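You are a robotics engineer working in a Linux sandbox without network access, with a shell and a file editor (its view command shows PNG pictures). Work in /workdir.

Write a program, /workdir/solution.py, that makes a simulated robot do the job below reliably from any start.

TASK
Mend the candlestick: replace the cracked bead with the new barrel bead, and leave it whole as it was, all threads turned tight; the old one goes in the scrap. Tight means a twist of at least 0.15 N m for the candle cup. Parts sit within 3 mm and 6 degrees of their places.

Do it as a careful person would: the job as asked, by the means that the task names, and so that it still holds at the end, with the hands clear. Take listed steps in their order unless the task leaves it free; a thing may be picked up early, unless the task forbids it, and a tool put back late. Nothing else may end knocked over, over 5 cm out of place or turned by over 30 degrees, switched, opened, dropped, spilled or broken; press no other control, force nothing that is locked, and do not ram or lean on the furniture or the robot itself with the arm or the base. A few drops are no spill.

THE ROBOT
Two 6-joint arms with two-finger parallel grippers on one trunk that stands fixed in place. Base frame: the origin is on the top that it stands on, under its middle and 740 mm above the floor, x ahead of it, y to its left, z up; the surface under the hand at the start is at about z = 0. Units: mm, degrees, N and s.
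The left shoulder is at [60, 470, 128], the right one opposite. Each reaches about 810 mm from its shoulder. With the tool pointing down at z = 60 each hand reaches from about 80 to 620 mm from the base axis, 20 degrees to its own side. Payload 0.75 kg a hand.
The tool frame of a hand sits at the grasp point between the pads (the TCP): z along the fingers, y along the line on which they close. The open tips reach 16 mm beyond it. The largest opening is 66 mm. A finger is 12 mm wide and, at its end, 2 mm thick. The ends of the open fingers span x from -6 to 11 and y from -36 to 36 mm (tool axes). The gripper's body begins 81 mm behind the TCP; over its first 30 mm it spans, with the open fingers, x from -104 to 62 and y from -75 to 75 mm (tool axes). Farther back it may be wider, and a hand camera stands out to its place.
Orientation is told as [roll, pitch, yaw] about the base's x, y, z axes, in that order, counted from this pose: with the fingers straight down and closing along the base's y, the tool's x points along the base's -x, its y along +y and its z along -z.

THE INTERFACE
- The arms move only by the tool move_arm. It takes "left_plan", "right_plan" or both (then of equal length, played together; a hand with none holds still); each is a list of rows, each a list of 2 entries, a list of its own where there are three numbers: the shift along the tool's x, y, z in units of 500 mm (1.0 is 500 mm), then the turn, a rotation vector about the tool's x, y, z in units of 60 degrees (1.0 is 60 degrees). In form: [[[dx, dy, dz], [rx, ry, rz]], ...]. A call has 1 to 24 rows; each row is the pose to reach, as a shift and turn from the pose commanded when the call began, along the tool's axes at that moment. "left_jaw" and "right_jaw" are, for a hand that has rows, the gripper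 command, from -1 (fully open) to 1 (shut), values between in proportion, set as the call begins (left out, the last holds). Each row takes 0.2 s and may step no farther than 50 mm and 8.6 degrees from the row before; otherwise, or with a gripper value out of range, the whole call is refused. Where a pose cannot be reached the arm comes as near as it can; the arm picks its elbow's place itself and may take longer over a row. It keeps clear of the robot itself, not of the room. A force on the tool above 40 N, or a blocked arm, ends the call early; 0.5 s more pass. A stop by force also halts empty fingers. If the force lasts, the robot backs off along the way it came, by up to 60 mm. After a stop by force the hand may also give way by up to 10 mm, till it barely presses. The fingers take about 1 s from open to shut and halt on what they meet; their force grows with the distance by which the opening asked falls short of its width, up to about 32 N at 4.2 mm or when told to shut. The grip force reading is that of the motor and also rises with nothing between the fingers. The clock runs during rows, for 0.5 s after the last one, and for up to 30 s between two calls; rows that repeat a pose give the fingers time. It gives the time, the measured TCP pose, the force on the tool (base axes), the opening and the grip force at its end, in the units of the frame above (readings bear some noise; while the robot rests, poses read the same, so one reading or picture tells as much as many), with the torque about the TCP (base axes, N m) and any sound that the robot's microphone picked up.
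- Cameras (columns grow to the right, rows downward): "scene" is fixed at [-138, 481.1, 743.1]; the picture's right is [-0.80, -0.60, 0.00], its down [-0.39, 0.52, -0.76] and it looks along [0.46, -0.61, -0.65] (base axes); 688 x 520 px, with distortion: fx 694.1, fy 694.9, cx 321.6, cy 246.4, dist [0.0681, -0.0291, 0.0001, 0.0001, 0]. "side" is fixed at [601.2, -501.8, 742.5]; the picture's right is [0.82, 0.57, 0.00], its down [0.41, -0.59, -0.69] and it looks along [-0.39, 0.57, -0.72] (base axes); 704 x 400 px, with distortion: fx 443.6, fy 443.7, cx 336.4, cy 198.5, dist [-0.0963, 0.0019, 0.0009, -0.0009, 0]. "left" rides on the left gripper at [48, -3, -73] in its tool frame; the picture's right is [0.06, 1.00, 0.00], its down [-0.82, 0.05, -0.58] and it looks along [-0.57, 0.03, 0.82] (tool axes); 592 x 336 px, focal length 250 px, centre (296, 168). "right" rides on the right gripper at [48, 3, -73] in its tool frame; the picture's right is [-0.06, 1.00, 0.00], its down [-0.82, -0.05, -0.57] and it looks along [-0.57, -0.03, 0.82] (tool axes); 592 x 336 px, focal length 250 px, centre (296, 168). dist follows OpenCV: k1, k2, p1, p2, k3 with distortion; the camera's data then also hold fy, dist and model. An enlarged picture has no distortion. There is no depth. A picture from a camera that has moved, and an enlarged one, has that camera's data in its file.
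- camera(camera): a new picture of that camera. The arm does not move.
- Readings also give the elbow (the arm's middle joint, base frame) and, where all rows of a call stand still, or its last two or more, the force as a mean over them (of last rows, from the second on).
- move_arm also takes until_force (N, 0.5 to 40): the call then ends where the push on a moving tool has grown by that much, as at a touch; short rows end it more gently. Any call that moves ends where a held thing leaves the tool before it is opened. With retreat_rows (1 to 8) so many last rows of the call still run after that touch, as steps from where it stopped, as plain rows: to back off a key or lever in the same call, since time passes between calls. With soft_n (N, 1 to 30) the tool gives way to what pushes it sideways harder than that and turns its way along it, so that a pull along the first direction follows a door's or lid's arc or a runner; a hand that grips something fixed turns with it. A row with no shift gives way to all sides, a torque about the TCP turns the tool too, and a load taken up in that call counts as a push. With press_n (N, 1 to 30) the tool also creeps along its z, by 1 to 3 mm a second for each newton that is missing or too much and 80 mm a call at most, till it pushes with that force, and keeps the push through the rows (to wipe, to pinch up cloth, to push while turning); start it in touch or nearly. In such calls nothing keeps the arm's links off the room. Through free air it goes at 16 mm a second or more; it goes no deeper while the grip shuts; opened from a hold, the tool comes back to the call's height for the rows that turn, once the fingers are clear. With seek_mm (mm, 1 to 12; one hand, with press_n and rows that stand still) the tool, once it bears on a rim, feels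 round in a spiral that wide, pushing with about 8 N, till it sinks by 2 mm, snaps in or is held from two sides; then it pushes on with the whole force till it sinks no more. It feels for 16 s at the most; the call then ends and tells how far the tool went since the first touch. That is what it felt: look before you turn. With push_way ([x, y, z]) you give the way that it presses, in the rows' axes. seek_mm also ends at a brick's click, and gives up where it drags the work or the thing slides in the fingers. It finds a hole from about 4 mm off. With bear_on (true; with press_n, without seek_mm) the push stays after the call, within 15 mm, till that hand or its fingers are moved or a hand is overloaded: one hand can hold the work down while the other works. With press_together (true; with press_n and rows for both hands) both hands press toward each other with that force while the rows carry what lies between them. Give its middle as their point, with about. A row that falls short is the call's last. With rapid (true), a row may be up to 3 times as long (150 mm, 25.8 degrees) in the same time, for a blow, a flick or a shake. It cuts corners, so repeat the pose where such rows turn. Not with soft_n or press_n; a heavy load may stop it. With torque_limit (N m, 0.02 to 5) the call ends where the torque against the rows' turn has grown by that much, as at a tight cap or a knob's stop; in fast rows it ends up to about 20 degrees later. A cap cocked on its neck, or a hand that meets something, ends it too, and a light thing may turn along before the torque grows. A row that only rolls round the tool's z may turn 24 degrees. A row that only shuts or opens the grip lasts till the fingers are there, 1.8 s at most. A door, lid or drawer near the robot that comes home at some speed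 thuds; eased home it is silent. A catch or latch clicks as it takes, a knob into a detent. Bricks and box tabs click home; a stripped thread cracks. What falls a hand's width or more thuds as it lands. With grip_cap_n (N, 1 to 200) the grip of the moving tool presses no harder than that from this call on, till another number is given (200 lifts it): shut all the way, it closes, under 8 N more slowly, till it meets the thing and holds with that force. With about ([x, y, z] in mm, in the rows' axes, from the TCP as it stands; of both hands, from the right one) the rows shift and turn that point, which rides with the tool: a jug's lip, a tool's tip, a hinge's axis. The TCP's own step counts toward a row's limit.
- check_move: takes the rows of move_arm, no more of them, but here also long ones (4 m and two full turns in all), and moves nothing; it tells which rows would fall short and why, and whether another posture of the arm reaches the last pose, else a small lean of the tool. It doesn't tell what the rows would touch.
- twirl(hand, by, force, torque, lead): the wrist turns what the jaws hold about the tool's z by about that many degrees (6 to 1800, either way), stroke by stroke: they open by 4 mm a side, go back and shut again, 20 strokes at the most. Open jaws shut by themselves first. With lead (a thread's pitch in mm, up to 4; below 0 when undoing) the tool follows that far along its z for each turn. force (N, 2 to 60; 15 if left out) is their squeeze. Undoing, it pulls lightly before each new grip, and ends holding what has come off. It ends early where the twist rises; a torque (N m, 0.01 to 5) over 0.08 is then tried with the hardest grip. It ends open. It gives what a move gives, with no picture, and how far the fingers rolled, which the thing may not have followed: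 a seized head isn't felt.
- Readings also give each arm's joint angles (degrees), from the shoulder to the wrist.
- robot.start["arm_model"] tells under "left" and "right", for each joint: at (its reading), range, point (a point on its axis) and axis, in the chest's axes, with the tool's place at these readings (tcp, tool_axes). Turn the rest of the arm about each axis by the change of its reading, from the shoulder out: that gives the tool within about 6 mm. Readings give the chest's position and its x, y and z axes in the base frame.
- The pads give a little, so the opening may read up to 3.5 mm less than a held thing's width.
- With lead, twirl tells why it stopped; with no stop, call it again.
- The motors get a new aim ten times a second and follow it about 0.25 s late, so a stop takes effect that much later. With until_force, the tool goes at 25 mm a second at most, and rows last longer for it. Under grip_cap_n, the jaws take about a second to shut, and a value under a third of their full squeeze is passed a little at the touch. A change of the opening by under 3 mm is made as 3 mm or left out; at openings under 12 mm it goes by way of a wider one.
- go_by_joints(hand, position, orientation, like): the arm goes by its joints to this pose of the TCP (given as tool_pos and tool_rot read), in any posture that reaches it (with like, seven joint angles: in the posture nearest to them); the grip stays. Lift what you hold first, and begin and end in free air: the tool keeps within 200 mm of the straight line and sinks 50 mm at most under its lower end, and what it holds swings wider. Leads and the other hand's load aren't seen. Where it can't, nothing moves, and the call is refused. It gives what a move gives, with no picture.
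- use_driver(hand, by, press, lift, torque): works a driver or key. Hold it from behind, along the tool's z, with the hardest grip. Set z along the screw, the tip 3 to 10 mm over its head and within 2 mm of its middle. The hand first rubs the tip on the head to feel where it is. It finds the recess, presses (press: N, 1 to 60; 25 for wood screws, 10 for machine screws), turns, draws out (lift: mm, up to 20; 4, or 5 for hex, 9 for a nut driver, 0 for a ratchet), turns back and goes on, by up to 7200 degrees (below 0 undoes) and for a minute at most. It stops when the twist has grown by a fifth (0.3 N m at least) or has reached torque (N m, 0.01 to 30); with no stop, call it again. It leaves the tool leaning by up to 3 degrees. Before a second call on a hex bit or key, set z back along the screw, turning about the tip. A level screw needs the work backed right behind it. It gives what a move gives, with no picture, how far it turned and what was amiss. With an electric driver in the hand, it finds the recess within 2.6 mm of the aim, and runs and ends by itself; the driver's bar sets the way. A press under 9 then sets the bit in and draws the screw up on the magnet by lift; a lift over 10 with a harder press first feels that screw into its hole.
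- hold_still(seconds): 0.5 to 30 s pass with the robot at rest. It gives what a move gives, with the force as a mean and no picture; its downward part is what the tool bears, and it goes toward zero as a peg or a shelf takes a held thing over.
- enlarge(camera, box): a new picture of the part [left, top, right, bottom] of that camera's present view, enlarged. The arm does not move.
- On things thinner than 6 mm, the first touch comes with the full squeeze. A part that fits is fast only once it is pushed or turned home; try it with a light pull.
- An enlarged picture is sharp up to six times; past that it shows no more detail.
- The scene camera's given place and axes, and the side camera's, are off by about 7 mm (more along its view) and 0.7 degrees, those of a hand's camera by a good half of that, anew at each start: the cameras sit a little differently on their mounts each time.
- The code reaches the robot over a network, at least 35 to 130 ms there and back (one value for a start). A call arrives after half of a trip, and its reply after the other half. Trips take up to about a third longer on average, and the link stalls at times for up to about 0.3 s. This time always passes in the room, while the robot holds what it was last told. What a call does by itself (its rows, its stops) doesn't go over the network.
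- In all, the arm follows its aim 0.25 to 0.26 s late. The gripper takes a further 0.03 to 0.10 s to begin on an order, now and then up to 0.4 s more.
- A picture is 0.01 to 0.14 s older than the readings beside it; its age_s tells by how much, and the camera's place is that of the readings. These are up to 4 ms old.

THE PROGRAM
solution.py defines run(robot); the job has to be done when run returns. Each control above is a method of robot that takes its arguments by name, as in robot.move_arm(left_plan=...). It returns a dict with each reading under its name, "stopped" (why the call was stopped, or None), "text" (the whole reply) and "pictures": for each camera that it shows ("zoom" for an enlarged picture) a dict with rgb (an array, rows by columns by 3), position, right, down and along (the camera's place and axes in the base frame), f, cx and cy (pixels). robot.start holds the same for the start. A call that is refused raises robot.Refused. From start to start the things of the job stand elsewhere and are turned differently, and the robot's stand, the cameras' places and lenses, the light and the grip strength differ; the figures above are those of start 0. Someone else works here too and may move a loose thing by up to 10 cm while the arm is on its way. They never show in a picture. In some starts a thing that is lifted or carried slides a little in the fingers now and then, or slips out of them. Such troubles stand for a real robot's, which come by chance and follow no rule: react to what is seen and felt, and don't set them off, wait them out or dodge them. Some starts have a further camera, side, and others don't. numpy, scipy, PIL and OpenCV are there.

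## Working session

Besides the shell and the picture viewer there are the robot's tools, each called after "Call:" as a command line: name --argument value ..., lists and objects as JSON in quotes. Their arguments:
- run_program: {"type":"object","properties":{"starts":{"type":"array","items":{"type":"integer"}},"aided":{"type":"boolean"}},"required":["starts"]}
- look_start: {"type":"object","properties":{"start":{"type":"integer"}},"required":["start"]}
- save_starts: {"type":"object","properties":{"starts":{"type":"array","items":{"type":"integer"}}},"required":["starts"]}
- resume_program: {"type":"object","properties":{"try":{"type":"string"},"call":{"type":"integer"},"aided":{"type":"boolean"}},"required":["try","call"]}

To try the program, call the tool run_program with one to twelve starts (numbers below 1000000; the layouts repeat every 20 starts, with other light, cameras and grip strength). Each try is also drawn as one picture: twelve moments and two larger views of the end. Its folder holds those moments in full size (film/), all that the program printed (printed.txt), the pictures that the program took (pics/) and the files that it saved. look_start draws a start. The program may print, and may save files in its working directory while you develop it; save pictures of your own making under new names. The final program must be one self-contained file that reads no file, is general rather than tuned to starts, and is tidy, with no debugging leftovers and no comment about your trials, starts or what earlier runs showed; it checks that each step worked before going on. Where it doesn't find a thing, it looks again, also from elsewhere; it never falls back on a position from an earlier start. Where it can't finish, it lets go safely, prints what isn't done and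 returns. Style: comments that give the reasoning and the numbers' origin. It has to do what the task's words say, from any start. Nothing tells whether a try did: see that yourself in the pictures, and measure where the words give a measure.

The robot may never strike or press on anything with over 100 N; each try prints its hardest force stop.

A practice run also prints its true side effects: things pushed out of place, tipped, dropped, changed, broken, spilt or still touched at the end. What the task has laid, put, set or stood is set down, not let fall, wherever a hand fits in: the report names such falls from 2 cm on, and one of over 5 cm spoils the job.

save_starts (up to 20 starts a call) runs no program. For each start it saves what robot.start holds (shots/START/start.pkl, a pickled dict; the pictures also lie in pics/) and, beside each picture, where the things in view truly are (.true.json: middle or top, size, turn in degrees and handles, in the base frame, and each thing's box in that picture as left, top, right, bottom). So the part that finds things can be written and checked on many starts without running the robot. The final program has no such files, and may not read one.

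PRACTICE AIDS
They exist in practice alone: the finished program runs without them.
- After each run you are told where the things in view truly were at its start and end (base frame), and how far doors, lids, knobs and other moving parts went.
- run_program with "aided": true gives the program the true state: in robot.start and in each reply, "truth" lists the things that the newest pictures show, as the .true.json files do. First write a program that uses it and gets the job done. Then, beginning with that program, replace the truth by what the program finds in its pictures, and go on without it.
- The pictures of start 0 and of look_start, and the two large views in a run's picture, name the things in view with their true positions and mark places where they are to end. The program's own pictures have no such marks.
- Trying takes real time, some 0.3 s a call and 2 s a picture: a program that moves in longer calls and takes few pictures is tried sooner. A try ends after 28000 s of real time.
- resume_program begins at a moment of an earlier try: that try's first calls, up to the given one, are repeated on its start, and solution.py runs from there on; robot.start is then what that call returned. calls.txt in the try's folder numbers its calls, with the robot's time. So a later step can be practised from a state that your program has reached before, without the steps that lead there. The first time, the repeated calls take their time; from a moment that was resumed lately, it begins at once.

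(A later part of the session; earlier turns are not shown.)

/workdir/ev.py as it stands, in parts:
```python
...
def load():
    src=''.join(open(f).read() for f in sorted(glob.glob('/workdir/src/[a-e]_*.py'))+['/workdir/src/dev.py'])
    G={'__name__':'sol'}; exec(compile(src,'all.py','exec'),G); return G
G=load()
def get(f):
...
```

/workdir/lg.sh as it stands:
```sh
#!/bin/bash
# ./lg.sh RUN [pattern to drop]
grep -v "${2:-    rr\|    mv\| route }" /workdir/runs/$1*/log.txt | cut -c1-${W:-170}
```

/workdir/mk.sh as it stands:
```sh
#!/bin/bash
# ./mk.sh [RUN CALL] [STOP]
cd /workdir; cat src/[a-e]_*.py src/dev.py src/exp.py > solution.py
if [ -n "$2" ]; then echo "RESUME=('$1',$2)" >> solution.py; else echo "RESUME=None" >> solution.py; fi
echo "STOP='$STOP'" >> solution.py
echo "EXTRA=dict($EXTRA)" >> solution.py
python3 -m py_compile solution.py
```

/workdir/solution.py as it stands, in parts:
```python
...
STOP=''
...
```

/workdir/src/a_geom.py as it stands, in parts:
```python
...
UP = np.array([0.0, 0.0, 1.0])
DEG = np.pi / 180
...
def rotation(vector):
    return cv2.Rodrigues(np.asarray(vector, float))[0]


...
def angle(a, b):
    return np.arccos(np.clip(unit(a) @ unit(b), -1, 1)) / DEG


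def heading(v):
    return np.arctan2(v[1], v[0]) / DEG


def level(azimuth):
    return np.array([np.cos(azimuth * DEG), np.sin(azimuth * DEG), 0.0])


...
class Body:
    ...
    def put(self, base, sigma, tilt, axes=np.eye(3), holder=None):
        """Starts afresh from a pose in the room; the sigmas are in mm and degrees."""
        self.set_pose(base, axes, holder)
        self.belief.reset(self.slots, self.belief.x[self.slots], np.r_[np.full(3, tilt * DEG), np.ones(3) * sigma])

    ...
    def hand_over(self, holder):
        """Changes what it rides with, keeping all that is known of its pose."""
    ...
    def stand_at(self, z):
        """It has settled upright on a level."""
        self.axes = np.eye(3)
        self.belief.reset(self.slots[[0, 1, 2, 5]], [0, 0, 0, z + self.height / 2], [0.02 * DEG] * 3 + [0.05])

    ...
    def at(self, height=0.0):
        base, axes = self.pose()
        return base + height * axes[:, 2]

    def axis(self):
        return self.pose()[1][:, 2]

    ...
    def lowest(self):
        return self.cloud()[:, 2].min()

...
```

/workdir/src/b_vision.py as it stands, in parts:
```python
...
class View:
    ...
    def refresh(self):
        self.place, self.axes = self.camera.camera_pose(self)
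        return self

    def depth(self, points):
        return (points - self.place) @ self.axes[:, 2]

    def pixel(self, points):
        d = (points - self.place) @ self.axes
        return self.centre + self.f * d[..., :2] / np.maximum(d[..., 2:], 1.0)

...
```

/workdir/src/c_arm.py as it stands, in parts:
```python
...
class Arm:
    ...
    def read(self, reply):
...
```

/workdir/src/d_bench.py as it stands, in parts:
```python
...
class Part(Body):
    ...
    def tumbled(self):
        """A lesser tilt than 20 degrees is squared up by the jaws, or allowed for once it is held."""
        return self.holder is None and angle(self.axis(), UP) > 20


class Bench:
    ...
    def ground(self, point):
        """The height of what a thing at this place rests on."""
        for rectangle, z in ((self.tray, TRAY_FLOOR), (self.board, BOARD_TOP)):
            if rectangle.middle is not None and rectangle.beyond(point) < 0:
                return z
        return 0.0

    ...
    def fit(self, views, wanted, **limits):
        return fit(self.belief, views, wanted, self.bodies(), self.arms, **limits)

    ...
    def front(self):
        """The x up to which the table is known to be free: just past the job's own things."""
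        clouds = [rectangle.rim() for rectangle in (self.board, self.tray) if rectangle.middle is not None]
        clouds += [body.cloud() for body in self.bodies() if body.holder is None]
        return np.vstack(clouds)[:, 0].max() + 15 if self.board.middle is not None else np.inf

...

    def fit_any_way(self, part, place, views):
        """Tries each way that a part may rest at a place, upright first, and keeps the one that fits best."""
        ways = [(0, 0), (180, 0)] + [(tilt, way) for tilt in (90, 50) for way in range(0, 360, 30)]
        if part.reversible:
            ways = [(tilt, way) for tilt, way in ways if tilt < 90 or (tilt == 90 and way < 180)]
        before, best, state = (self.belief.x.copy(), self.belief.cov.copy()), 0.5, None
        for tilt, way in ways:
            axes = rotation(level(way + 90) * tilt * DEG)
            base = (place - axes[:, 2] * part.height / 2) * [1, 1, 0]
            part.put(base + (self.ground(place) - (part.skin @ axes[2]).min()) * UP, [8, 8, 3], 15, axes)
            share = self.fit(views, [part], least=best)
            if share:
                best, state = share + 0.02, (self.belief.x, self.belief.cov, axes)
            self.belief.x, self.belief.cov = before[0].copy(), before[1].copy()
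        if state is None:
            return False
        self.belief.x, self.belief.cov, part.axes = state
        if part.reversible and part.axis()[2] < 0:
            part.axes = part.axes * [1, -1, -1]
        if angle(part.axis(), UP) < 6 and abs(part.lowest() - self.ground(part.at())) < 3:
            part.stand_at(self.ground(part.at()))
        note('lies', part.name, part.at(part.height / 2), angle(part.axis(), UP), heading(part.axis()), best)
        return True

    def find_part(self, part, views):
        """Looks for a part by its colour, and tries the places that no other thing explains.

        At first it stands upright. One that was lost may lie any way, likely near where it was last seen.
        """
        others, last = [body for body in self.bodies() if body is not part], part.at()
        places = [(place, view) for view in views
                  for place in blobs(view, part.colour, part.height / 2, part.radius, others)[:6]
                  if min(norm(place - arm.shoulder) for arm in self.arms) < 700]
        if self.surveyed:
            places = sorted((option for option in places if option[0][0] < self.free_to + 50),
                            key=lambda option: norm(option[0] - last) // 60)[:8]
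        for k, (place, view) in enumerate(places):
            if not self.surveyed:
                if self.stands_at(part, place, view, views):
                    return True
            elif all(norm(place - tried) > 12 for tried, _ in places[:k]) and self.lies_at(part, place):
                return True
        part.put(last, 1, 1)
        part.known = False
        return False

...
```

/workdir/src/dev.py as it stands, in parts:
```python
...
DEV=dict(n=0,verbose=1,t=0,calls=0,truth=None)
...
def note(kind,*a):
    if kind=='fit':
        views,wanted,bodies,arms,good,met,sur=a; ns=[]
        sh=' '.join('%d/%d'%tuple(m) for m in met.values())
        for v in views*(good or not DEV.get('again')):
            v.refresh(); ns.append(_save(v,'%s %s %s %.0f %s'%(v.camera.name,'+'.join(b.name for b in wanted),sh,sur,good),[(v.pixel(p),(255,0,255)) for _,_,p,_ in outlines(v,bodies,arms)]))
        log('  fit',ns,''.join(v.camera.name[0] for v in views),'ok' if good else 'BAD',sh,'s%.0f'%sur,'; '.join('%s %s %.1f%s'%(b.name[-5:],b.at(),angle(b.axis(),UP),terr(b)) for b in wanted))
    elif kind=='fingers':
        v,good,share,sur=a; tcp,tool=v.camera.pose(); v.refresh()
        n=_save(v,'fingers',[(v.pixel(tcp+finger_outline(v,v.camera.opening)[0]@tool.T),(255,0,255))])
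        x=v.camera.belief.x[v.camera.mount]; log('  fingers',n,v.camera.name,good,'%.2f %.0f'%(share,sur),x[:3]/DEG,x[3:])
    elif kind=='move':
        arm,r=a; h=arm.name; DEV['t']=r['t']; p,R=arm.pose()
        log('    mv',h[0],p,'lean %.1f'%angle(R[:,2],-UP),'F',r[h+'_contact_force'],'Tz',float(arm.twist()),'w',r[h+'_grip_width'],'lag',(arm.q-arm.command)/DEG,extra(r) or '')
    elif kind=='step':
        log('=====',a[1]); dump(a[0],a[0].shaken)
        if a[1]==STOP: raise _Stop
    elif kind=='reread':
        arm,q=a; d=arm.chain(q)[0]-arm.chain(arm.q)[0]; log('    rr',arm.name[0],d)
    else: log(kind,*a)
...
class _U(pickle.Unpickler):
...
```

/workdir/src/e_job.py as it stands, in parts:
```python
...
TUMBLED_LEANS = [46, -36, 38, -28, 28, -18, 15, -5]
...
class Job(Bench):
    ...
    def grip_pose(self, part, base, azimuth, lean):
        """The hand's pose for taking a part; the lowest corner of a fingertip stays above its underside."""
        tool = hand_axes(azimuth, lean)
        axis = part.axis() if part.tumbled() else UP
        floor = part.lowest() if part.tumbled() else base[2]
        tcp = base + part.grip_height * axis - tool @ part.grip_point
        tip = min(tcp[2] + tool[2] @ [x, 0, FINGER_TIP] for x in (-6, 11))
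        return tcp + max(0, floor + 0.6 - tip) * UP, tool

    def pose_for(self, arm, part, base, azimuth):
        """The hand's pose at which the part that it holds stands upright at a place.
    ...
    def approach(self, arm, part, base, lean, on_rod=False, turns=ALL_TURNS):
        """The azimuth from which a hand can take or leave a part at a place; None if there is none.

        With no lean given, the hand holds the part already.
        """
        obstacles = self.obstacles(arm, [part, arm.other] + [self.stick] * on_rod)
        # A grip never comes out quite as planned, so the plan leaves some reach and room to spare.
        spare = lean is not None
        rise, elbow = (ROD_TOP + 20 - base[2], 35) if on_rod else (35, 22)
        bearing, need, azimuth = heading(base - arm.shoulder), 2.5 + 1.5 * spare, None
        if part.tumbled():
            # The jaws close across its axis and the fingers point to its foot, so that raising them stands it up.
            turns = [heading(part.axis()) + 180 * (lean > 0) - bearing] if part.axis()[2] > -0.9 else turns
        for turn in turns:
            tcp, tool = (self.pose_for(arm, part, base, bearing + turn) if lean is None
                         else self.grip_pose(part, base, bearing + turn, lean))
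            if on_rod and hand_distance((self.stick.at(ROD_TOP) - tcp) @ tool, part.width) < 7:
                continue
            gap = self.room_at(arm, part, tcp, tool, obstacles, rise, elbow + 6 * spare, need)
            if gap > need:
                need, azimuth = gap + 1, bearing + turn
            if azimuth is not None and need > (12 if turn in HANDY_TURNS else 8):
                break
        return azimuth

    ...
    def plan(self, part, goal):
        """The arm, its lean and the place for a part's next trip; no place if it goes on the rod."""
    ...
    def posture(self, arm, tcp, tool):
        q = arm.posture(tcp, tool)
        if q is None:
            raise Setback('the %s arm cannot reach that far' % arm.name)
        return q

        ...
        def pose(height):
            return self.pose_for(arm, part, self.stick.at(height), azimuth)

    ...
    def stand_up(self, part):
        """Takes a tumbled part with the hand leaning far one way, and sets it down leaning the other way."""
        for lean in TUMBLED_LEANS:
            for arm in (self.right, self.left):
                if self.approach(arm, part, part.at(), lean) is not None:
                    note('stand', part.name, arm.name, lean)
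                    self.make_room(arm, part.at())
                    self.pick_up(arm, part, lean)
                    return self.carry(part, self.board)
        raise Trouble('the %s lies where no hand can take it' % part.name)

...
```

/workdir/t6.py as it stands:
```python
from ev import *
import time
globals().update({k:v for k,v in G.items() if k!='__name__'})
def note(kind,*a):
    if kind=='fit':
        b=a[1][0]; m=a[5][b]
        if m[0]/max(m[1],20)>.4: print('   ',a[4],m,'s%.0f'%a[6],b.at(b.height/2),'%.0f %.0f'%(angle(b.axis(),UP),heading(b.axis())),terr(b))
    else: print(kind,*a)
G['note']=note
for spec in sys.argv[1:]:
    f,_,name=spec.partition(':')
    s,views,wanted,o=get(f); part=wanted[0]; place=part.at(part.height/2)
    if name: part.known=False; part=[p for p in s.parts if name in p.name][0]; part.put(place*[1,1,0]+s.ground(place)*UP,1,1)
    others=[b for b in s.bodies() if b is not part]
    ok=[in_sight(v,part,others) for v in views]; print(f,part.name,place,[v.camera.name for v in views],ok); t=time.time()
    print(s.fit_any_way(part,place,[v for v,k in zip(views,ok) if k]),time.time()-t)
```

```bash
cd /workdir && export OMP_NUM_THREADS=1 OPENBLAS_NUM_THREADS=1; cat > ed.py <<'E'
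def sub(p,pairs):
    p='/workdir/src/'+p; s=open(p).read()
    for a,b in pairs:
        assert s.count(a)==1,(p,a,s.count(a))
        s=s.replace(a,b)
    open(p,'w').write(s)
def cut(p,a,b,new):
    p='/workdir/src/'+p; s=open(p).read(); i=s.index(a); j=s.index(b,i); open(p,'w').write(s[:i]+new+s[j:])
E
python3 - <<'E'
from ed import *
sub('d_bench.py',[("self.belief.cov.copy()), 0.5, None","self.belief.cov.copy()), 0.7, None"),
('''        """A lesser tilt than 20 degrees is squared up by the jaws, or allowed for once it is held."""
        return self.holder is None and angle(self.axis(), UP) > 20''','''        return self.holder is None and angle(self.axis(), UP) > 8'''),
("if angle(part.axis(), UP) < 6 and","if not part.tumbled() and")])
sub('e_job.py',[("turns = [heading(part.axis()) + 180 * (lean > 0) - bearing] if part.axis()[2] > -0.9 else turns",
"turns = [heading(part.axis()) + 180 * (lean > 0) - bearing] + turns * int(abs(part.axis()[2]) > 0.9)"),
("floor = part.lowest() if part.tumbled() else base[2]","floor = max(part.lowest(), self.ground(base)) if part.tumbled() else base[2]")])
E
cat > t7.py <<'E'
from ev import *
globals().update({k:v for k,v in G.items() if k!='__name__'})
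G['note']=lambda *a:None
job,_,d=_U(open('runs/029_start36/ck/270.pkl','rb')).load()
for p in job.parts: p.known=True; p.reversible=True
def lay(part,mid,tilt,way):
    axes=rotation(level(way+90)*tilt*DEG); part.put(np.array(mid)-axes[:,2]*part.height/2,1,1,axes)
pan,purple,orange,spacer=job.upper_parts
lay(job.cup,[373.7,-291.1,21.1],89,-106); lay(pan,[417,-403.6,11.6],15.5,1); lay(orange,[165.5,-87,17.2],72,-146); lay(spacer,[168,-179,6],0,0); lay(purple,[305,-317,16],0,0)
job.free_to=job.front(); print(job.free_to)
for part in (job.cup,pan,orange):
    ok=[(a,l) for l in TUMBLED_LEANS for a in job.arms if job.approach(a,part,part.at(),l) is not None]
    print(part.name,[(a.name,l) for a,l in ok])
    arm,lean=ok[0]; az=job.approach(arm,part,part.at(),lean); tcp,tool=job.grip_pose(part,part.at(),az,lean); print(az,tcp)
    arm.q=arm.posture(tcp,tool); keep=part.pose(); part.hand_over(arm)
    a,l,place=job.plan(part,job.board); az=job.approach(arm,part,place,None); tcp,tool=job.pose_for(arm,part,place,az); arm.q=arm.posture(tcp,tool)
    print('  place',place,az,tcp,'lean',angle(tool[:,2],-UP),'tilt',angle(part.axis(),UP),part.lowest(),part.at())
    part.put(keep[0],1,1,keep[1]); arm.q=arm.rest
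E
python3 t7.py; rm -rf runs/029_start36/dbg; STOP='screw the candle cup tight' ./mk.sh 029_start36 270
```

```text
460.6596182791527
candle cup [('right', -36), ('right', 38), ('right', -28), ('right', 28), ('right', -18), ('right', 15), ('right', -5)]
-106.00000000000001 [ 370.4 -302.6   23.1]
  place [ 384.0 -300.0    6.0] 67.68560813088749 [ 383.4 -301.6   38.1] lean 53.00624077770622 tilt 0.010777705911817847 5.94816473095667 [ 383.9 -300.0    5.9]
drip pan [('right', 46), ('right', -36), ('right', 38), ('right', -28), ('right', 28), ('right', -18), ('right', 15), ('right', -5)]
50.58544824315388 [ 414.0 -408.1   25.6]
  place [ 372.0 -360.0    6.0] 59.420820952466826 [ 370.8 -365.7   28.7] lean 49.51984595176776 tilt 13.479370983111659 5.954924264603442 [ 371.9 -360.0    8.2]
orange bead [('right', 46), ('right', -36), ('right', 38), ('right', -28), ('right', 28), ('right', -18), ('right', 15), ('left', -5), ('right', -5)]
34.0 [163.4 -88.4  23.2]
  place [ 336.0 -384.0    6.0] 57.30673139111005 [ 338.7 -380.0   23.8] lean 26.006871041406203 tilt 0.00901305705329431 5.965091900009939 [ 335.9 -384.0    6.0]
```

```bash
cd /workdir && python3 - <<'E'
from ed import *
sub('e_job.py',[("        for lean in TUMBLED_LEANS:\n","        half_way = angle(part.axis(), UP) / 2\n        for lean in sorted(TUMBLED_LEANS, key=lambda lean: abs(abs(lean + 5) - half_way)):\n")])
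E
python3 -c "
for t in (15,50,72,90,180): print(t,sorted([46,-36,38,-28,28,-18,15,-5],key=lambda l:abs(abs(l-5)-t/2)))"
sed -i 's/abs(abs(lean + 5) - half_way)/abs(abs(lean - 5) - half_way)/' src/e_job.py; STOP='screw the candle cup tight' ./mk.sh 029_start36 270
```

```text
15 [15, -5, 28, -18, 38, -28, 46, -36]
50 [28, -18, 38, -28, 15, -5, 46, -36]
72 [38, -28, 46, -36, 28, -18, 15, -5]
90 [46, -36, 38, -28, 28, -18, 15, -5]
180 [46, -36, 38, -28, 28, -18, 15, -5]
```

Call:
resume_program --try "029_start36" --call 270 --aided true

```text
start 36: the program ran to its end; ended at 475 s after 6 calls; force stops 0; side effects: none; picture: runs/030_start36/film.png
truly, at the start (base frame, mm): green ball bead middle [305.0, -140.0, 46.0], turned -90.0 degrees; brass spacer middle [305.0, -140.0, 68.0], turned -90.0 degrees; barrel bead middle [374.0, -94.0, 15.0], turned 59.0 degrees; brass spacer middle [305.0, -140.0, 110.0], turned -90.0 degrees; orange ball bead middle [305.0, -140.0, 129.0], turned -90.0 degrees; purple cone bead middle [305.0, -140.0, 153.0], turned -90.0 degrees; drip pan middle [305.0, -140.0, 170.0], turned -90.0 degrees; candle cup middle [305.0, -140.0, 188.0], turned -90.0 degrees; cracked bead middle [305.0, -140.0, 89.0], turned -90.0 degrees; scrap top [198.0, 12.0, 4.0], turned 171.0 degrees; candlestick foot middle [305.0, -140.0, 88.0], turned -90.0 degrees; round stone middle [253.0, 460.0, 14.0], turned -90.0 degrees; square stone middle [253.0, 402.0, 13.0], turned -101.0 degrees; jewel box lid middle [375.0, 460.0, 23.0], turned -90.0 degrees; bead board middle [300.0, -355.0, 3.0], turned -90.0 degrees; square stone middle [193.0, 460.0, 13.0], turned -73.0 degrees
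truly, at the end (base frame, mm): green ball bead middle [305.0, -140.0, 46.0], turned -90.0 degrees; brass spacer middle [305.0, -140.0, 68.0], turned -90.0 degrees; barrel bead middle [374.0, -94.0, 15.0], turned 59.0 degrees; brass spacer middle [169.0, -180.0, 6.0], turned 85.0 degrees; orange ball bead middle [166.0, -88.0, 17.0], turned -101.0 degrees; purple cone bead middle [309.0, -317.0, 16.0], turned 138.0 degrees; drip pan middle [423.0, -403.0, 12.0], turned 107.0 degrees; candle cup middle [377.0, -290.0, 21.0], turned -15.0 degrees; cracked bead middle [200.0, 8.0, 19.0], turned -70.0 degrees; scrap top [198.0, 12.0, 4.0], turned 171.0 degrees; oval stone middle [193.0, 402.0, 14.0], turned -112.0 degrees; bead board middle [300.0, -355.0, 3.0], turned -90.0 degrees; square stone middle [193.0, 460.0, 13.0], turned -73.0 degrees; stone board middle [223.0, 460.0, 3.0], turned -90.0 degrees; candlestick foot middle [305.0, -140.0, 88.0], turned -90.0 degrees; jewel box lid middle [375.0, 460.0, 23.0], turned -90.0 degrees
FAILED TypeError("can't multiply sequence by non-int of type 'numpy.bool'")
```

```bash
cd /workdir; tail -22 runs/030_start36/log.txt | cut -c1-170; grep -n "\] \* \|) \* (" src/[b-e]_*.py | cut -c1-170
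```

```text
    ~~~~~~~~^^
  File "solution.py", line 1913, in work
    step()
    ~~~~^^
  File "solution.py", line 1830, in take_stock
    if not self.look([self.stick], cameras):
           ~~~~~~~~~^^^^^^^^^^^^^^^^^^^^^^^
  File "solution.py", line 1072, in look
    if self.fit(views, wanted):
       ~~~~~~~~^^^^^^^^^^^^^^^
  File "solution.py", line 2033, in _dumping_fit
    return _fit(s,views,wanted,**o)
  File "solution.py", line 1067, in fit
    return fit(self.belief, views, wanted, self.bodies(), self.arms, **limits)
  File "solution.py", line 519, in fit
    note('fit', views, wanted, bodies, arms, good, met, surprise)
    ~~~~^^^^^^^^^^^^^^^^^^^^^^^^^^^^^^^^^^^^^^^^^^^^^^^^^^^^^^^^^
  File "solution.py", line 1982, in note
    for v in views*(good or not DEV.get('again')):
             ~~~~~^^~~~~~~~~~~~~~~~~~~~~~~~~~~~~~
TypeError: can't multiply sequence by non-int of type 'numpy.bool'

src/b_vision.py:24:        self.slots = belief.add([0.7 * DEG] * 3 + [9] * 3)
src/b_vision.py:79:        line = self.pixel(points)[:, None] + normals[:, None] * steps[:, None]
src/b_vision.py:80:        tangent = (normals[:, ::-1] * [-1, 1])[:, None]
src/b_vision.py:108:            normals = unit(sides)[np.searchsorted(run, along, 'right') - 1][:, ::-1] * [1, -1]
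src/b_vision.py:115:                    + unit(view.place - points)[:, None] * SIGHT_LINE[:, None])
src/b_vision.py:152:    best = (np.clip(drop, 0, 1) * np.sqrt(contrast[:, i]) * (1 - 0.4 * (steps[i] / reach) ** 2)).argmax(1)
src/b_vision.py:204:            around = cv2.dilate(mask, np.ones((7, 7))) * (owner == 0)
src/b_vision.py:282:            normal = unit(uv[k + 1] - uv[k])[::-1] * [1, -1]
src/b_vision.py:283:            points.append(corners[k] * (1 - t) + corners[k + 1] * t)
src/b_wplan.py:37:        inside, bare = maps[self.shade] * (1 - maps[0]), maps[0]
src/b_wplan.py:55:        ring = (place + np.arange(20, 33, 4)[:, None, None] * RING).reshape(-1, 3)
src/c_arm.py:18:        self.zero = np.array(model['at'])[JOINTS] * DEG
src/c_arm.py:19:        self.limits = np.array(model['range'])[JOINTS] * DEG
src/c_arm.py:33:        self.stand = belief.add([0.5 * DEG] * 3 + [3] * 3)
src/c_arm.py:34:        self.mount = belief.add([0.45 * DEG] * 3 + [6] * 3)
src/c_arm.py:35:        self.remainder = belief.add([0.08 * DEG] * 3 + [0.3] * 3)
src/c_arm.py:54:            turn = turn @ rotation(self.hinges[j] * (q[j] - self.zero[j]))
src/c_arm.py:75:        return sum(share * ((point - pivots) * lever).sum(1) * (np.arange(6) <= last)
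src/c_arm.py:80:        tcp, tool, pivots, hinges = self.chain(q + x[self.offsets] + x[self.bending] * self.weight_on(q))
src/c_arm.py:91:        return q - x[self.offsets] - x[self.bending] * self.weight_on(q - x[self.offsets]), miss
src/c_arm.py:140:                          np.array(reply[self.name + '_joint angles'])[JOINTS] * DEG)[0]
src/c_arm.py:142:            self.belief.reset(self.remainder, 0, [0.08 * DEG] * 3 + [0.3] * 3)
src/d_bench.py:109:            q = arm.posture(target - tool @ (arm.lens_axes[:, 2] * (distance + more_distance) + arm.lens), tool)
src/d_bench.py:273:            base = (place - axes[:, 2] * part.height / 2) * [1, 1, 0]
src/e_job.py:79:        obstacles = self.obstacles(arm, [part, arm.other] + [self.stick] * on_rod)
src/e_job.py:334:        for point in [part.at()] * (part.holder is None) + [place] * (place is not None):
src/e_job.py:393:        if not (self.look([self.stick], [self.left] + [arm] * (self.lean > 0)) or self.look([self.stick], self.fixed)):
```

```bash
cd /workdir && sed -i "s/views\*(good or not DEV.get('again'))/views*int(good or not DEV.get('again'))/" src/dev.py; STOP='screw the candle cup tight' ./mk.sh 029_start36 270
```

```text
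(no output)
```

Call:
resume_program --try "029_start36" --call 270 --aided true

```text
start 36: the program ran to its end; ended at 874 s after 267 calls; force stops 0; side effects: none; picture: runs/031_start36/film.png
truly, at the start (base frame, mm): green ball bead middle [305.0, -140.0, 46.0], turned -90.0 degrees; brass spacer middle [305.0, -140.0, 68.0], turned -90.0 degrees; barrel bead middle [374.0, -94.0, 15.0], turned 59.0 degrees; brass spacer middle [305.0, -140.0, 110.0], turned -90.0 degrees; orange ball bead middle [305.0, -140.0, 129.0], turned -90.0 degrees; purple cone bead middle [305.0, -140.0, 153.0], turned -90.0 degrees; drip pan middle [305.0, -140.0, 170.0], turned -90.0 degrees; candle cup middle [305.0, -140.0, 188.0], turned -90.0 degrees; cracked bead middle [305.0, -140.0, 89.0], turned -90.0 degrees; scrap top [198.0, 12.0, 4.0], turned 171.0 degrees; candlestick foot middle [305.0, -140.0, 88.0], turned -90.0 degrees; round stone middle [253.0, 460.0, 14.0], turned -90.0 degrees; square stone middle [253.0, 402.0, 13.0], turned -101.0 degrees; jewel box lid middle [375.0, 460.0, 23.0], turned -90.0 degrees; bead board middle [300.0, -355.0, 3.0], turned -90.0 degrees; square stone middle [193.0, 460.0, 13.0], turned -73.0 degrees
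truly, at the end (base frame, mm): green ball bead middle [305.0, -140.0, 46.0], turned -90.0 degrees; brass spacer middle [305.0, -140.0, 68.0], turned -90.0 degrees; barrel bead middle [305.0, -139.0, 89.0], turned -76.0 degrees; brass spacer middle [306.0, -139.0, 110.0], turned 69.0 degrees; orange ball bead middle [306.0, -140.0, 130.0], turned -3.0 degrees; purple cone bead middle [306.0, -139.0, 153.0], turned 157.0 degrees; drip pan middle [306.0, -139.0, 170.0], turned 110.0 degrees; candle cup middle [305.0, -140.0, 192.0], turned 41.0 degrees; cracked bead middle [200.0, 8.0, 19.0], turned -70.0 degrees; scrap top [198.0, 12.0, 4.0], turned 171.0 degrees; candlestick foot middle [305.0, -140.0, 88.0], turned -90.0 degrees; scrap tray middle [198.0, 12.0, 11.0], turned 171.0 degrees; leaflet middle [548.0, -119.0, 133.0], turned -93.0 degrees; bead board middle [301.0, -354.0, 3.0], turned -90.0 degrees; oval stone middle [193.0, 402.0, 14.0], turned -112.0 degrees; square stone middle [253.0, 402.0, 13.0], turned -101.0 degrees
```

```bash
cd /workdir; W=150 ./lg.sh 031_start36 "    rr\|    mv\| route \|  fit" | head -120
```

```text
[270 473] ===== take stock
[286 481] lies candle cup [ 374.0 -290.9   21.5] 86.35 -106.42 0.96
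[297 497] lies drip pan [ 418.9 -405.2   11.3] 15.16 1.75 1.01
[308 512] lies purple bead [ 305.7 -317.3   16.0] 0.00 0.00 0.83
[320 528] lies orange bead [166.7 -86.5  17.0] 73.14 -145.06 0.92
[332 547] lies spacer [ 169.3 -178.8    6.0] 0.00 0.00 0.99
[344 565] lies new bead [375.7 -95.6  15.2] 16.40 -119.85 0.94
[344 565] ===== put on the new bead
[344 565] stand new bead right 15
[351 591] reached new bead [ 0.6 -0.8  0.5]
[354 595] held new bead [-1.0 -0.1  0.3] 23.30
[354 595] plan new bead right None [ 336.0 -384.0    6.0]
[357 604] held new bead [-0.8 -0.1  0.2] 21.04
[359 608] down new bead [0.7 0.5 0.9]
[362 611] ===== put on the new bead
[362 611] plan new bead right 29 None
[366 617] reached new bead [0.1 0.6 0.7]
[369 621] held new bead [ 0.6 -0.0  2.3] 29.04
[377 632] aimed new bead [ -0.2  -0.4 180.5]
[380 634] entered new bead True [  0.6  -0.0 167.5] 0.83
[382 640] seated new bead [-0.5 -0.0 -0.9]
[386 643] left new bead True [ 0.4  1.1 -0.4]
[386 643] ===== put on the spacer
[386 643] plan spacer right 15 None
[391 654] reached spacer [-0.1  1.0  0.2]
[394 657] held spacer [ 1.7 -0.1  1.3] 15.77
[401 668] aimed spacer [  0.0   0.0 180.3]
[404 670] entered spacer True [ -0.1   0.2 167.4] 1.16
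[406 675] seated spacer [-0.1  0.5 -0.0]
[410 678] left spacer True [ 0.4  0.8 -0.1]
[410 678] ===== put on the orange bead
[410 678] stand orange bead right 38
[416 692] reached orange bead [0.1 1.0 0.8]
[419 696] held orange bead [ 2.1 -0.0  0.6] 35.26
[419 696] plan orange bead right None [168.0 -96.0   0.0]
[422 705] held orange bead [2.2 0.0 0.6] 35.17
[424 708] down orange bead [ 0.6 -0.0  0.9]
[427 712] ===== put on the orange bead
[427 712] plan orange bead right 15 None
[432 723] reached orange bead [0.2 0.4 0.5]
[435 726] held orange bead [1.4 0.0 0.1] 15.28
[441 736] aimed orange bead [ -0.5  -0.2 180.0]
[444 738] entered orange bead True [  0.6  -0.2 167.2] 1.21
[446 743] seated orange bead [0.2 0.1 1.6]
[450 746] left orange bead True [-0.0 -0.1  0.2]
[450 746] ===== put on the purple bead
[450 746] plan purple bead right 15 None
[454 755] reached purple bead [ 0.2 -0.4 -0.7]
[457 758] held purple bead [-0.1  0.0 -0.1] 15.46
[461 764] aimed purple bead [ -0.0  -0.2 181.0]
[464 766] entered purple bead True [  0.4  -0.1 165.8] 0.02
[466 770] seated purple bead [ 0.2 -0.2  0.4]
[470 773] left purple bead True [0.7 0.2 0.2]
[470 773] ===== put on the drip pan
[470 773] stand drip pan right 15
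[474 782] reached drip pan [-0.9  0.0 -1.7]
[477 785] held drip pan [0.5 0.4 1.4] 28.04
[477 785] plan drip pan right None [ 372.0 -360.0    6.0]
[479 787] held drip pan [0.5 0.4 1.4] 28.09
[481 791] down drip pan [2.9 0.9 3.7]
[484 794] ===== put on the drip pan
[484 794] plan drip pan right 15 None
[488 800] reached drip pan [ 0.1 -0.8  0.4]
[491 804] held drip pan [-0.0 -0.0  3.0] 15.00
[495 811] aimed drip pan [  0.3  -0.1 181.1]
[498 813] entered drip pan True [  0.5  -0.1 166.4] 0.49
[499 815] seated drip pan [ 0.7 -0.1  0.5]
[503 818] left drip pan True [0.7 0.6 0.1]
[503 818] ===== put on the candle cup
[503 818] stand candle cup right 46
[509 834] reached candle cup [ 0.8  0.4 -0.3]
[512 838] held candle cup [-3.1 -0.0 13.3] 41.43
[512 838] plan candle cup right None [ 384.0 -300.0    6.0]
[515 845] held candle cup [-3.2  0.0 12.7] 43.12
[517 849] down candle cup [ 0.1  0.5 -0.1]
[520 852] ===== put on the candle cup
[520 852] plan candle cup right 0 None
[524 860] reached candle cup [0.4 0.2 0.5]
[527 863] held candle cup [ 0.3 -0.0 12.2] 0.35
[531 870] aimed candle cup [ -0.5  -0.4 180.5]
[534 872] entered candle cup True [  0.1   0.0 172.2] 0.78
[534 872] seated candle cup [0.1 0.1 0.2]
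[537 874] left candle cup True [0.1 0.3 0.1]
[537 874] ===== screw the candle cup tight
```

View /workdir/runs/031_start36/film.png

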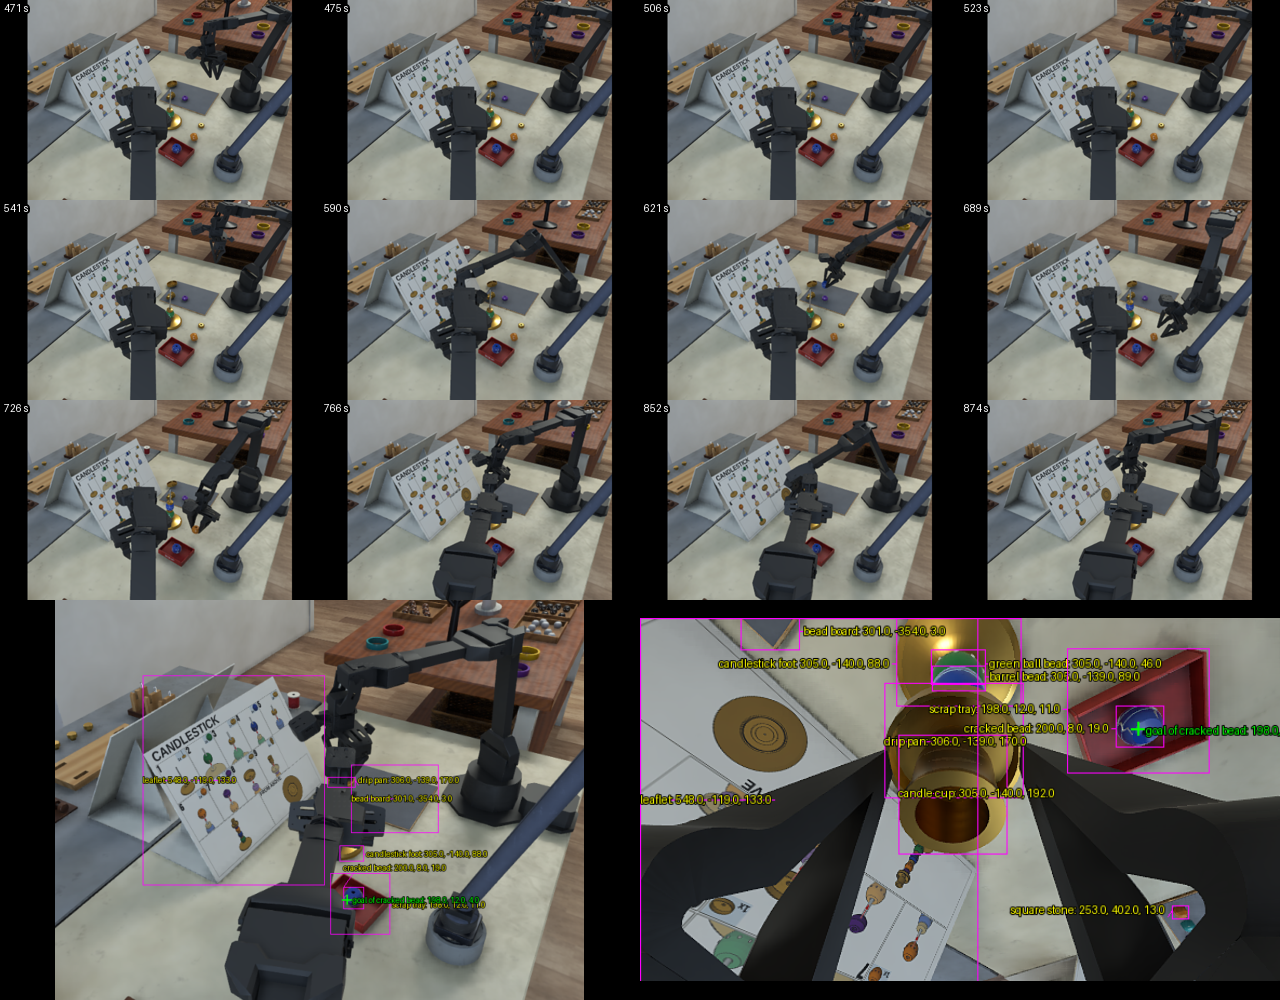

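```bash
cd /workdir && export OMP_NUM_THREADS=1 OPENBLAS_NUM_THREADS=1; python3 - <<'E'
from ed import *
cut('d_bench.py','    def fit_any_way(self','    def find_part(self','''    def fit_any_way(self, part, place, views):
        """Tries each way that a part may rest at a place, and keeps the one that fits best.

        The right way meets about 0.9 of the outline, a ball turned wrongly 0.75, and some other thing under 0.7.
        """
        ways = [(0, 0, 0.02), (0, 0, 15), (180, 0, 15)] + [(tilt, way, 15) for tilt in (90, 50) for way in range(0, 360, 30)]
        before, best, state = (self.belief.x.copy(), self.belief.cov.copy()), 0.7, None
        for tilt, way, doubt in ways:
            if part.reversible and (tilt, way) >= (90, 180):
                continue
            axes = rotation(level(way + 90) * tilt * DEG)
            base = (place - axes[:, 2] * part.height / 2) * [1, 1, 0]
            part.put(base + (self.ground(place) - (part.skin @ axes[2]).min()) * UP, [8, 8, doubt / 5], doubt, axes)
            share = self.fit(views, [part], least=best)
            if share:
                # Standing plainly upright is the likeliest way, so another must fit clearly better.
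                best, state = share + (0.02 if doubt > 1 else 0.05), (self.belief.x, self.belief.cov, axes)
            self.belief.x, self.belief.cov = before[0].copy(), before[1].copy()
        if state is None:
            return False
        self.belief.x, self.belief.cov, part.axes = state
        if part.reversible and part.axis()[2] < 0:
            part.axes = part.axes * [1, -1, -1]
        if not part.tumbled() and abs(part.lowest() - self.ground(part.at())) < 3:
            part.stand_at(self.ground(part.at()))
        note('lies', part.name, part.at(part.height / 2), angle(part.axis(), UP), heading(part.axis()), best)
        return True

''')
sub('dev.py',[("        if a[1]==STOP: raise _Stop\n","        if a[1]==STOP: raise _Stop\n        if a[1] in DEV.get('at',{}): globals()[DEV['at'].pop(a[1])](a[0])\n")])
E
cat >> src/exp.py <<'E'
def mv_tray(job): job.tray.middle=job.tray.middle+[60,70,0]
def mv_bead(job): job.belief.x[job.new_bead.slots[3:]]+=[-10,85,0]
def mv_stick(job): job.belief.x[job.stick.slots[3:]]+=[10,60,0]
def mv_orange(job): job.belief.x[job.upper_parts[2].slots[3:]]+=[12,14,0]
E
F=runs/029_start36/fits; python3 t6.py $F/223.pkl:pan $F/327.pkl:spacer $F/431.pkl:orange $F/1705.pkl:orange $F/015.pkl | grep -v "^    False"; grep -n "lies new" -B16 runs/031_start36/log.txt | cut -c1-140 | head -5; ls runs/031_start36/fits | head -12
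```

```text
runs/029_start36/fits/223.pkl drip pan [ 412.6 -393.8   26.0] ['scene', 'side', 'right', 'left'] [np.True_, np.True_, np.True_, np.False_]
    True [274.0 276.0] s8 [ 416.9 -403.6   11.6] 15 2  e[-6 -1  0] t16
lies drip pan [ 416.9 -403.6   11.6] 15.481050752080952 1.5487161197562922 1.0127536231884058
True 4.593465566635132
runs/029_start36/fits/327.pkl spacer [ 163.3 -186.0   20.0] ['scene', 'side', 'right', 'left'] [np.True_, np.True_, np.True_, np.True_]
    True [213.0 235.0] s14 [ 167.8 -179.0    6.0] 0 94  e[-1  1  0] t180
lies spacer [ 167.8 -179.0    6.0] 0.00011459665254114654 0.0 0.9563829787234043
True 4.158061504364014
runs/029_start36/fits/431.pkl orange bead [160.4 -90.9  20.0] ['scene', 'side', 'right', 'left'] [np.True_, np.True_, np.True_, np.True_]
    True [224.0 300.0] s23 [166.0 -86.6  16.9] 5 143  e[0 1 0] t73
    True [247.0 283.0] s31 [165.4 -87.0  17.2] 110 33  e[-1  1  0] t73
    True [254.0 281.0] s26 [165.5 -87.0  17.2] 109 33  e[0 1 0] t73
lies orange bead [165.5 -87.0  17.2] 70.56482984894937 -146.53942815861595 0.923914590747331
True 6.456127643585205
runs/029_start36/fits/1705.pkl orange bead [162.7 -90.4  20.0] ['scene', 'side', 'right', 'left'] [np.True_, np.True_, np.True_, np.True_]
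    True [232.0 296.0] s25 [166.1 -87.0  17.4] 8 -35  e[0 1 0] t73
    True [264.0 289.0] s30 [165.8 -86.8  17.5] 111 34  e[0 1 1] t73
lies orange bead [165.8 -86.8  17.5] 69.31397697677487 -146.04111691112652 0.9334948096885813
True 5.2980639934539795
runs/029_start36/fits/015.pkl candle cup [ 372.2 -292.3   26.0] ['scene', 'side', 'right', 'left'] [np.False_, np.True_, np.True_, np.True_]
    True [218.0 245.0] s28 [ 373.7 -291.2   21.2] 90 -107  e[-3 -1  0] t90
    True [222.0 239.0] s17 [ 373.7 -291.1   21.1] 89 -106  e[-3 -1  0] t90
lies candle cup [ 373.7 -291.1   21.1] 89.21914523524063 -106.14335787945107 0.9488702928870293
True 6.906011581420898
188-[344 565]   fit [] srl BAD 188/240 s9  bead [ 364.7 -104.6   10.6] 74.2 e[ 2 -2  0] t0
189-[344 565]   fit [] srl BAD 217/241 s12  bead [ 384.2 -107.7   18.0] 100.0 e[ 2 -2  0] t0
190-[344 565]   fit [] srl BAD 215/241 s6  bead [ 384.5 -107.3   18.1] 99.8 e[ 2 -2  1] t0
191-[344 565]   fit [] srl BAD 197/238 s9  bead [ 385.6 -104.7   10.9] 68.8 e[ 1 -1  1] t0
192-[344 565]   fit [] srl BAD 202/238 s13  bead [370.3 -95.1   0.5] 18.7 e[ 1 -1  0] t0
001.pkl
005.pkl
011.pkl
014.pkl
020.pkl
028.pkl
032.pkl
035.pkl
036.pkl
037.pkl
038.pkl
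039.pkl
```

```bash
cd /workdir && export OMP_NUM_THREADS=1 OPENBLAS_NUM_THREADS=1; F=runs/031_start36/fits; python3 t6.py $F/032.pkl $F/014.pkl; STOP='put on the purple bead' EXTRA="at={'put the cracked bead in the scrap':'mv_tray','put on the new bead':'mv_bead','put on the spacer':'mv_stick','put on the orange bead':'mv_orange'}" ./mk.sh 027_start36 175; grep "=====" runs/027_start36/log.txt | tail -3
```

```text
runs/031_start36/fits/032.pkl new bead [ 380.5 -100.7   15.0] ['side', 'right', 'left'] [np.True_, np.True_, np.True_]
    True [207.0 238.0] s5 [375.7 -95.7  15.0] 0 -136  e[ 2 -2  0] t0
    True [220.0 238.0] s5 [375.7 -95.6  15.2] 16 -120  e[ 2 -2  0] t0
    False [163.0 241.0] s8 [375.6 -95.7  15.5] 88 16  e[ 2 -2  1] t0
    False [172.0 238.0] s4 [375.5 -95.4  15.3] 95 36  e[ 2 -1  0] t0
    False [188.0 240.0] s9 [376.1 -95.8  14.7] 74 38  e[ 2 -2  0] t0
    False [217.0 241.0] s12 [375.6 -95.7  15.4] 100 125  e[ 2 -2  0] t0
    False [215.0 241.0] s6 [375.5 -95.6  15.5] 100 128  e[ 2 -2  1] t0
    False [197.0 238.0] s9 [375.2 -95.3  16.3] 69 138  e[ 1 -1  1] t0
    False [202.0 238.0] s13 [375.1 -95.4  14.7] 19 -3  e[ 1 -1  0] t0
    False [185.0 239.0] s9 [376.0 -95.6  15.3] 69 31  e[ 2 -2  0] t0
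    False [175.0 242.0] s10 [375.6 -96.0  15.1] 71 53  e[ 2 -2  0] t0
    False [192.0 236.0] s11 [375.3 -95.3  16.6] 57 123  e[ 1 -1  2] t0
    False [191.0 236.0] s8 [375.3 -95.2  16.7] 56 122  e[ 1 -1  2] t0
    False [187.0 236.0] s10 [375.3 -95.3  16.7] 55 121  e[ 1 -1  2] t0
    False [218.0 237.0] s13 [375.6 -95.6  15.4] 16 -122  e[ 2 -2  0] t0
    False [217.0 237.0] s12 [375.7 -95.5  15.4] 17 -123  e[ 2 -1  0] t0
    False [217.0 238.0] s12 [375.7 -95.5  15.4] 17 -127  e[ 2 -2  0] t0
    False [215.0 238.0] s11 [375.8 -95.6  15.3] 19 -125  e[ 2 -2  0] t0
    False [171.0 239.0] s7 [375.7 -95.7  15.7] 46 -62  e[ 2 -2  1] t0
    False [181.0 240.0] s8 [374.9 -95.5  15.5] 38 -20  e[ 1 -1  0] t0
lies new bead [375.7 -95.6  15.2] 16.397171667706825 -119.84888153534457 0.9443697478991597
True 7.695655345916748
runs/031_start36/fits/014.pkl purple bead [ 309.2 -317.9   16.0] ['side', 'right', 'left'] [np.True_, np.True_, np.True_]
    False [137.0 199.0] s1 [ 306.0 -317.7   16.0] 0 172  e[-3 -1  0] t180
    True [158.0 202.0] s3 [ 305.8 -317.4   16.6] 6 150  e[-3  0  1] t180
    False [138.0 202.0] s17 [ 306.1 -317.3   16.3] 142 -11  e[-3  0  0] t180
    False [153.0 204.0] s25 [ 306.4 -317.3   16.1] 137 -24  e[-3  0  0] t180
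    False [136.0 200.0] s24 [ 307.2 -318.5   13.7] 38 94  e[-2 -2 -2] t180
    False [111.0 195.0] s9 [ 306.3 -320.3   14.6] 87 89  e[-3 -3 -1] t180
    False [133.0 201.0] s13 [ 307.0 -318.6   13.9] 56 125  e[-2 -2 -2] t180
    False [130.0 199.0] s16 [ 307.0 -318.5   13.9] 57 128  e[-2 -2 -2] t180
    False [159.0 201.0] s17 [ 305.7 -317.3   16.9] 6 141  e[-3  0  1] t180
    False [156.0 202.0] s16 [ 305.8 -317.4   16.8] 6 147  e[-3  0  1] t180
    False [160.0 201.0] s16 [ 305.7 -317.3   16.9] 5 150  e[-3  0  1] t180
    False [156.0 200.0] s13 [ 305.8 -317.4   16.7] 7 153  e[-3  0  1] t180
    False [133.0 201.0] s7 [ 307.2 -318.3   13.9] 49 139  e[-2 -1 -2] t180
    False [149.0 204.0] s5 [ 305.9 -317.3   16.4] 35 169  e[-3  0  0] t180
    False [160.0 204.0] s5 [ 306.0 -317.2   16.5] 35 171  e[-3  0  0] t180
    False [152.0 203.0] s11 [ 306.1 -317.2   16.4] 38 162  e[-3  0  0] t180
    False [119.0 195.0] s6 [ 305.1 -318.8   17.9] 37 -109  e[-4 -2  2] t180
    False [113.0 194.0] s6 [ 305.7 -319.3   17.5] 42 -94  e[-3 -2  1] t180
    False [159.0 201.0] s17 [ 305.8 -317.3   16.8] 6 148  e[-3  0  1] t180
    True [162.0 201.0] s18 [ 305.7 -317.3   16.9] 6 146  e[-3  0  1] t180
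lies purple bead [ 305.7 -317.3   16.0] 0.00011459665254114654 0.0 0.8259701492537314
True 5.3426172733306885
[161 258] ===== take off the spacer
[175 283] ===== put the cracked bead in the scrap
[190 307] ===== put on the new bead
```

```bash
cd /workdir && export OMP_NUM_THREADS=1 OPENBLAS_NUM_THREADS=1; cat > t8.py <<'E'
from ev import *
import cv2
rows=[]
for f in ('031_start36/fits/032','031_start36/fits/014','031_start36/fits/020','031_start36/fits/028','029_start36/fits/431'):
    s,views,wanted,o=get('runs/'+f+'.pkl'); p=wanted[0].at(wanted[0].height/2); row=[]
    for v in views:
        v.refresh(); c=v.pixel(p); r=34*v.f/v.depth(p)
        M=np.array([[r/120,0,c[0]-r],[0,r/120,c[1]-r]])
        row.append(cv2.warpAffine(v.rgb[:,:,::-1].astype(np.uint8),M,(240,240),flags=cv2.INTER_CUBIC|cv2.WARP_INVERSE_MAP))
    rows.append(np.vstack(row+[np.zeros((240,240,3),np.uint8)]*(4-len(row))))
cv2.imwrite('v/m.png',np.hstack(rows))
E
python3 t8.py
```

```text
(no output)
```

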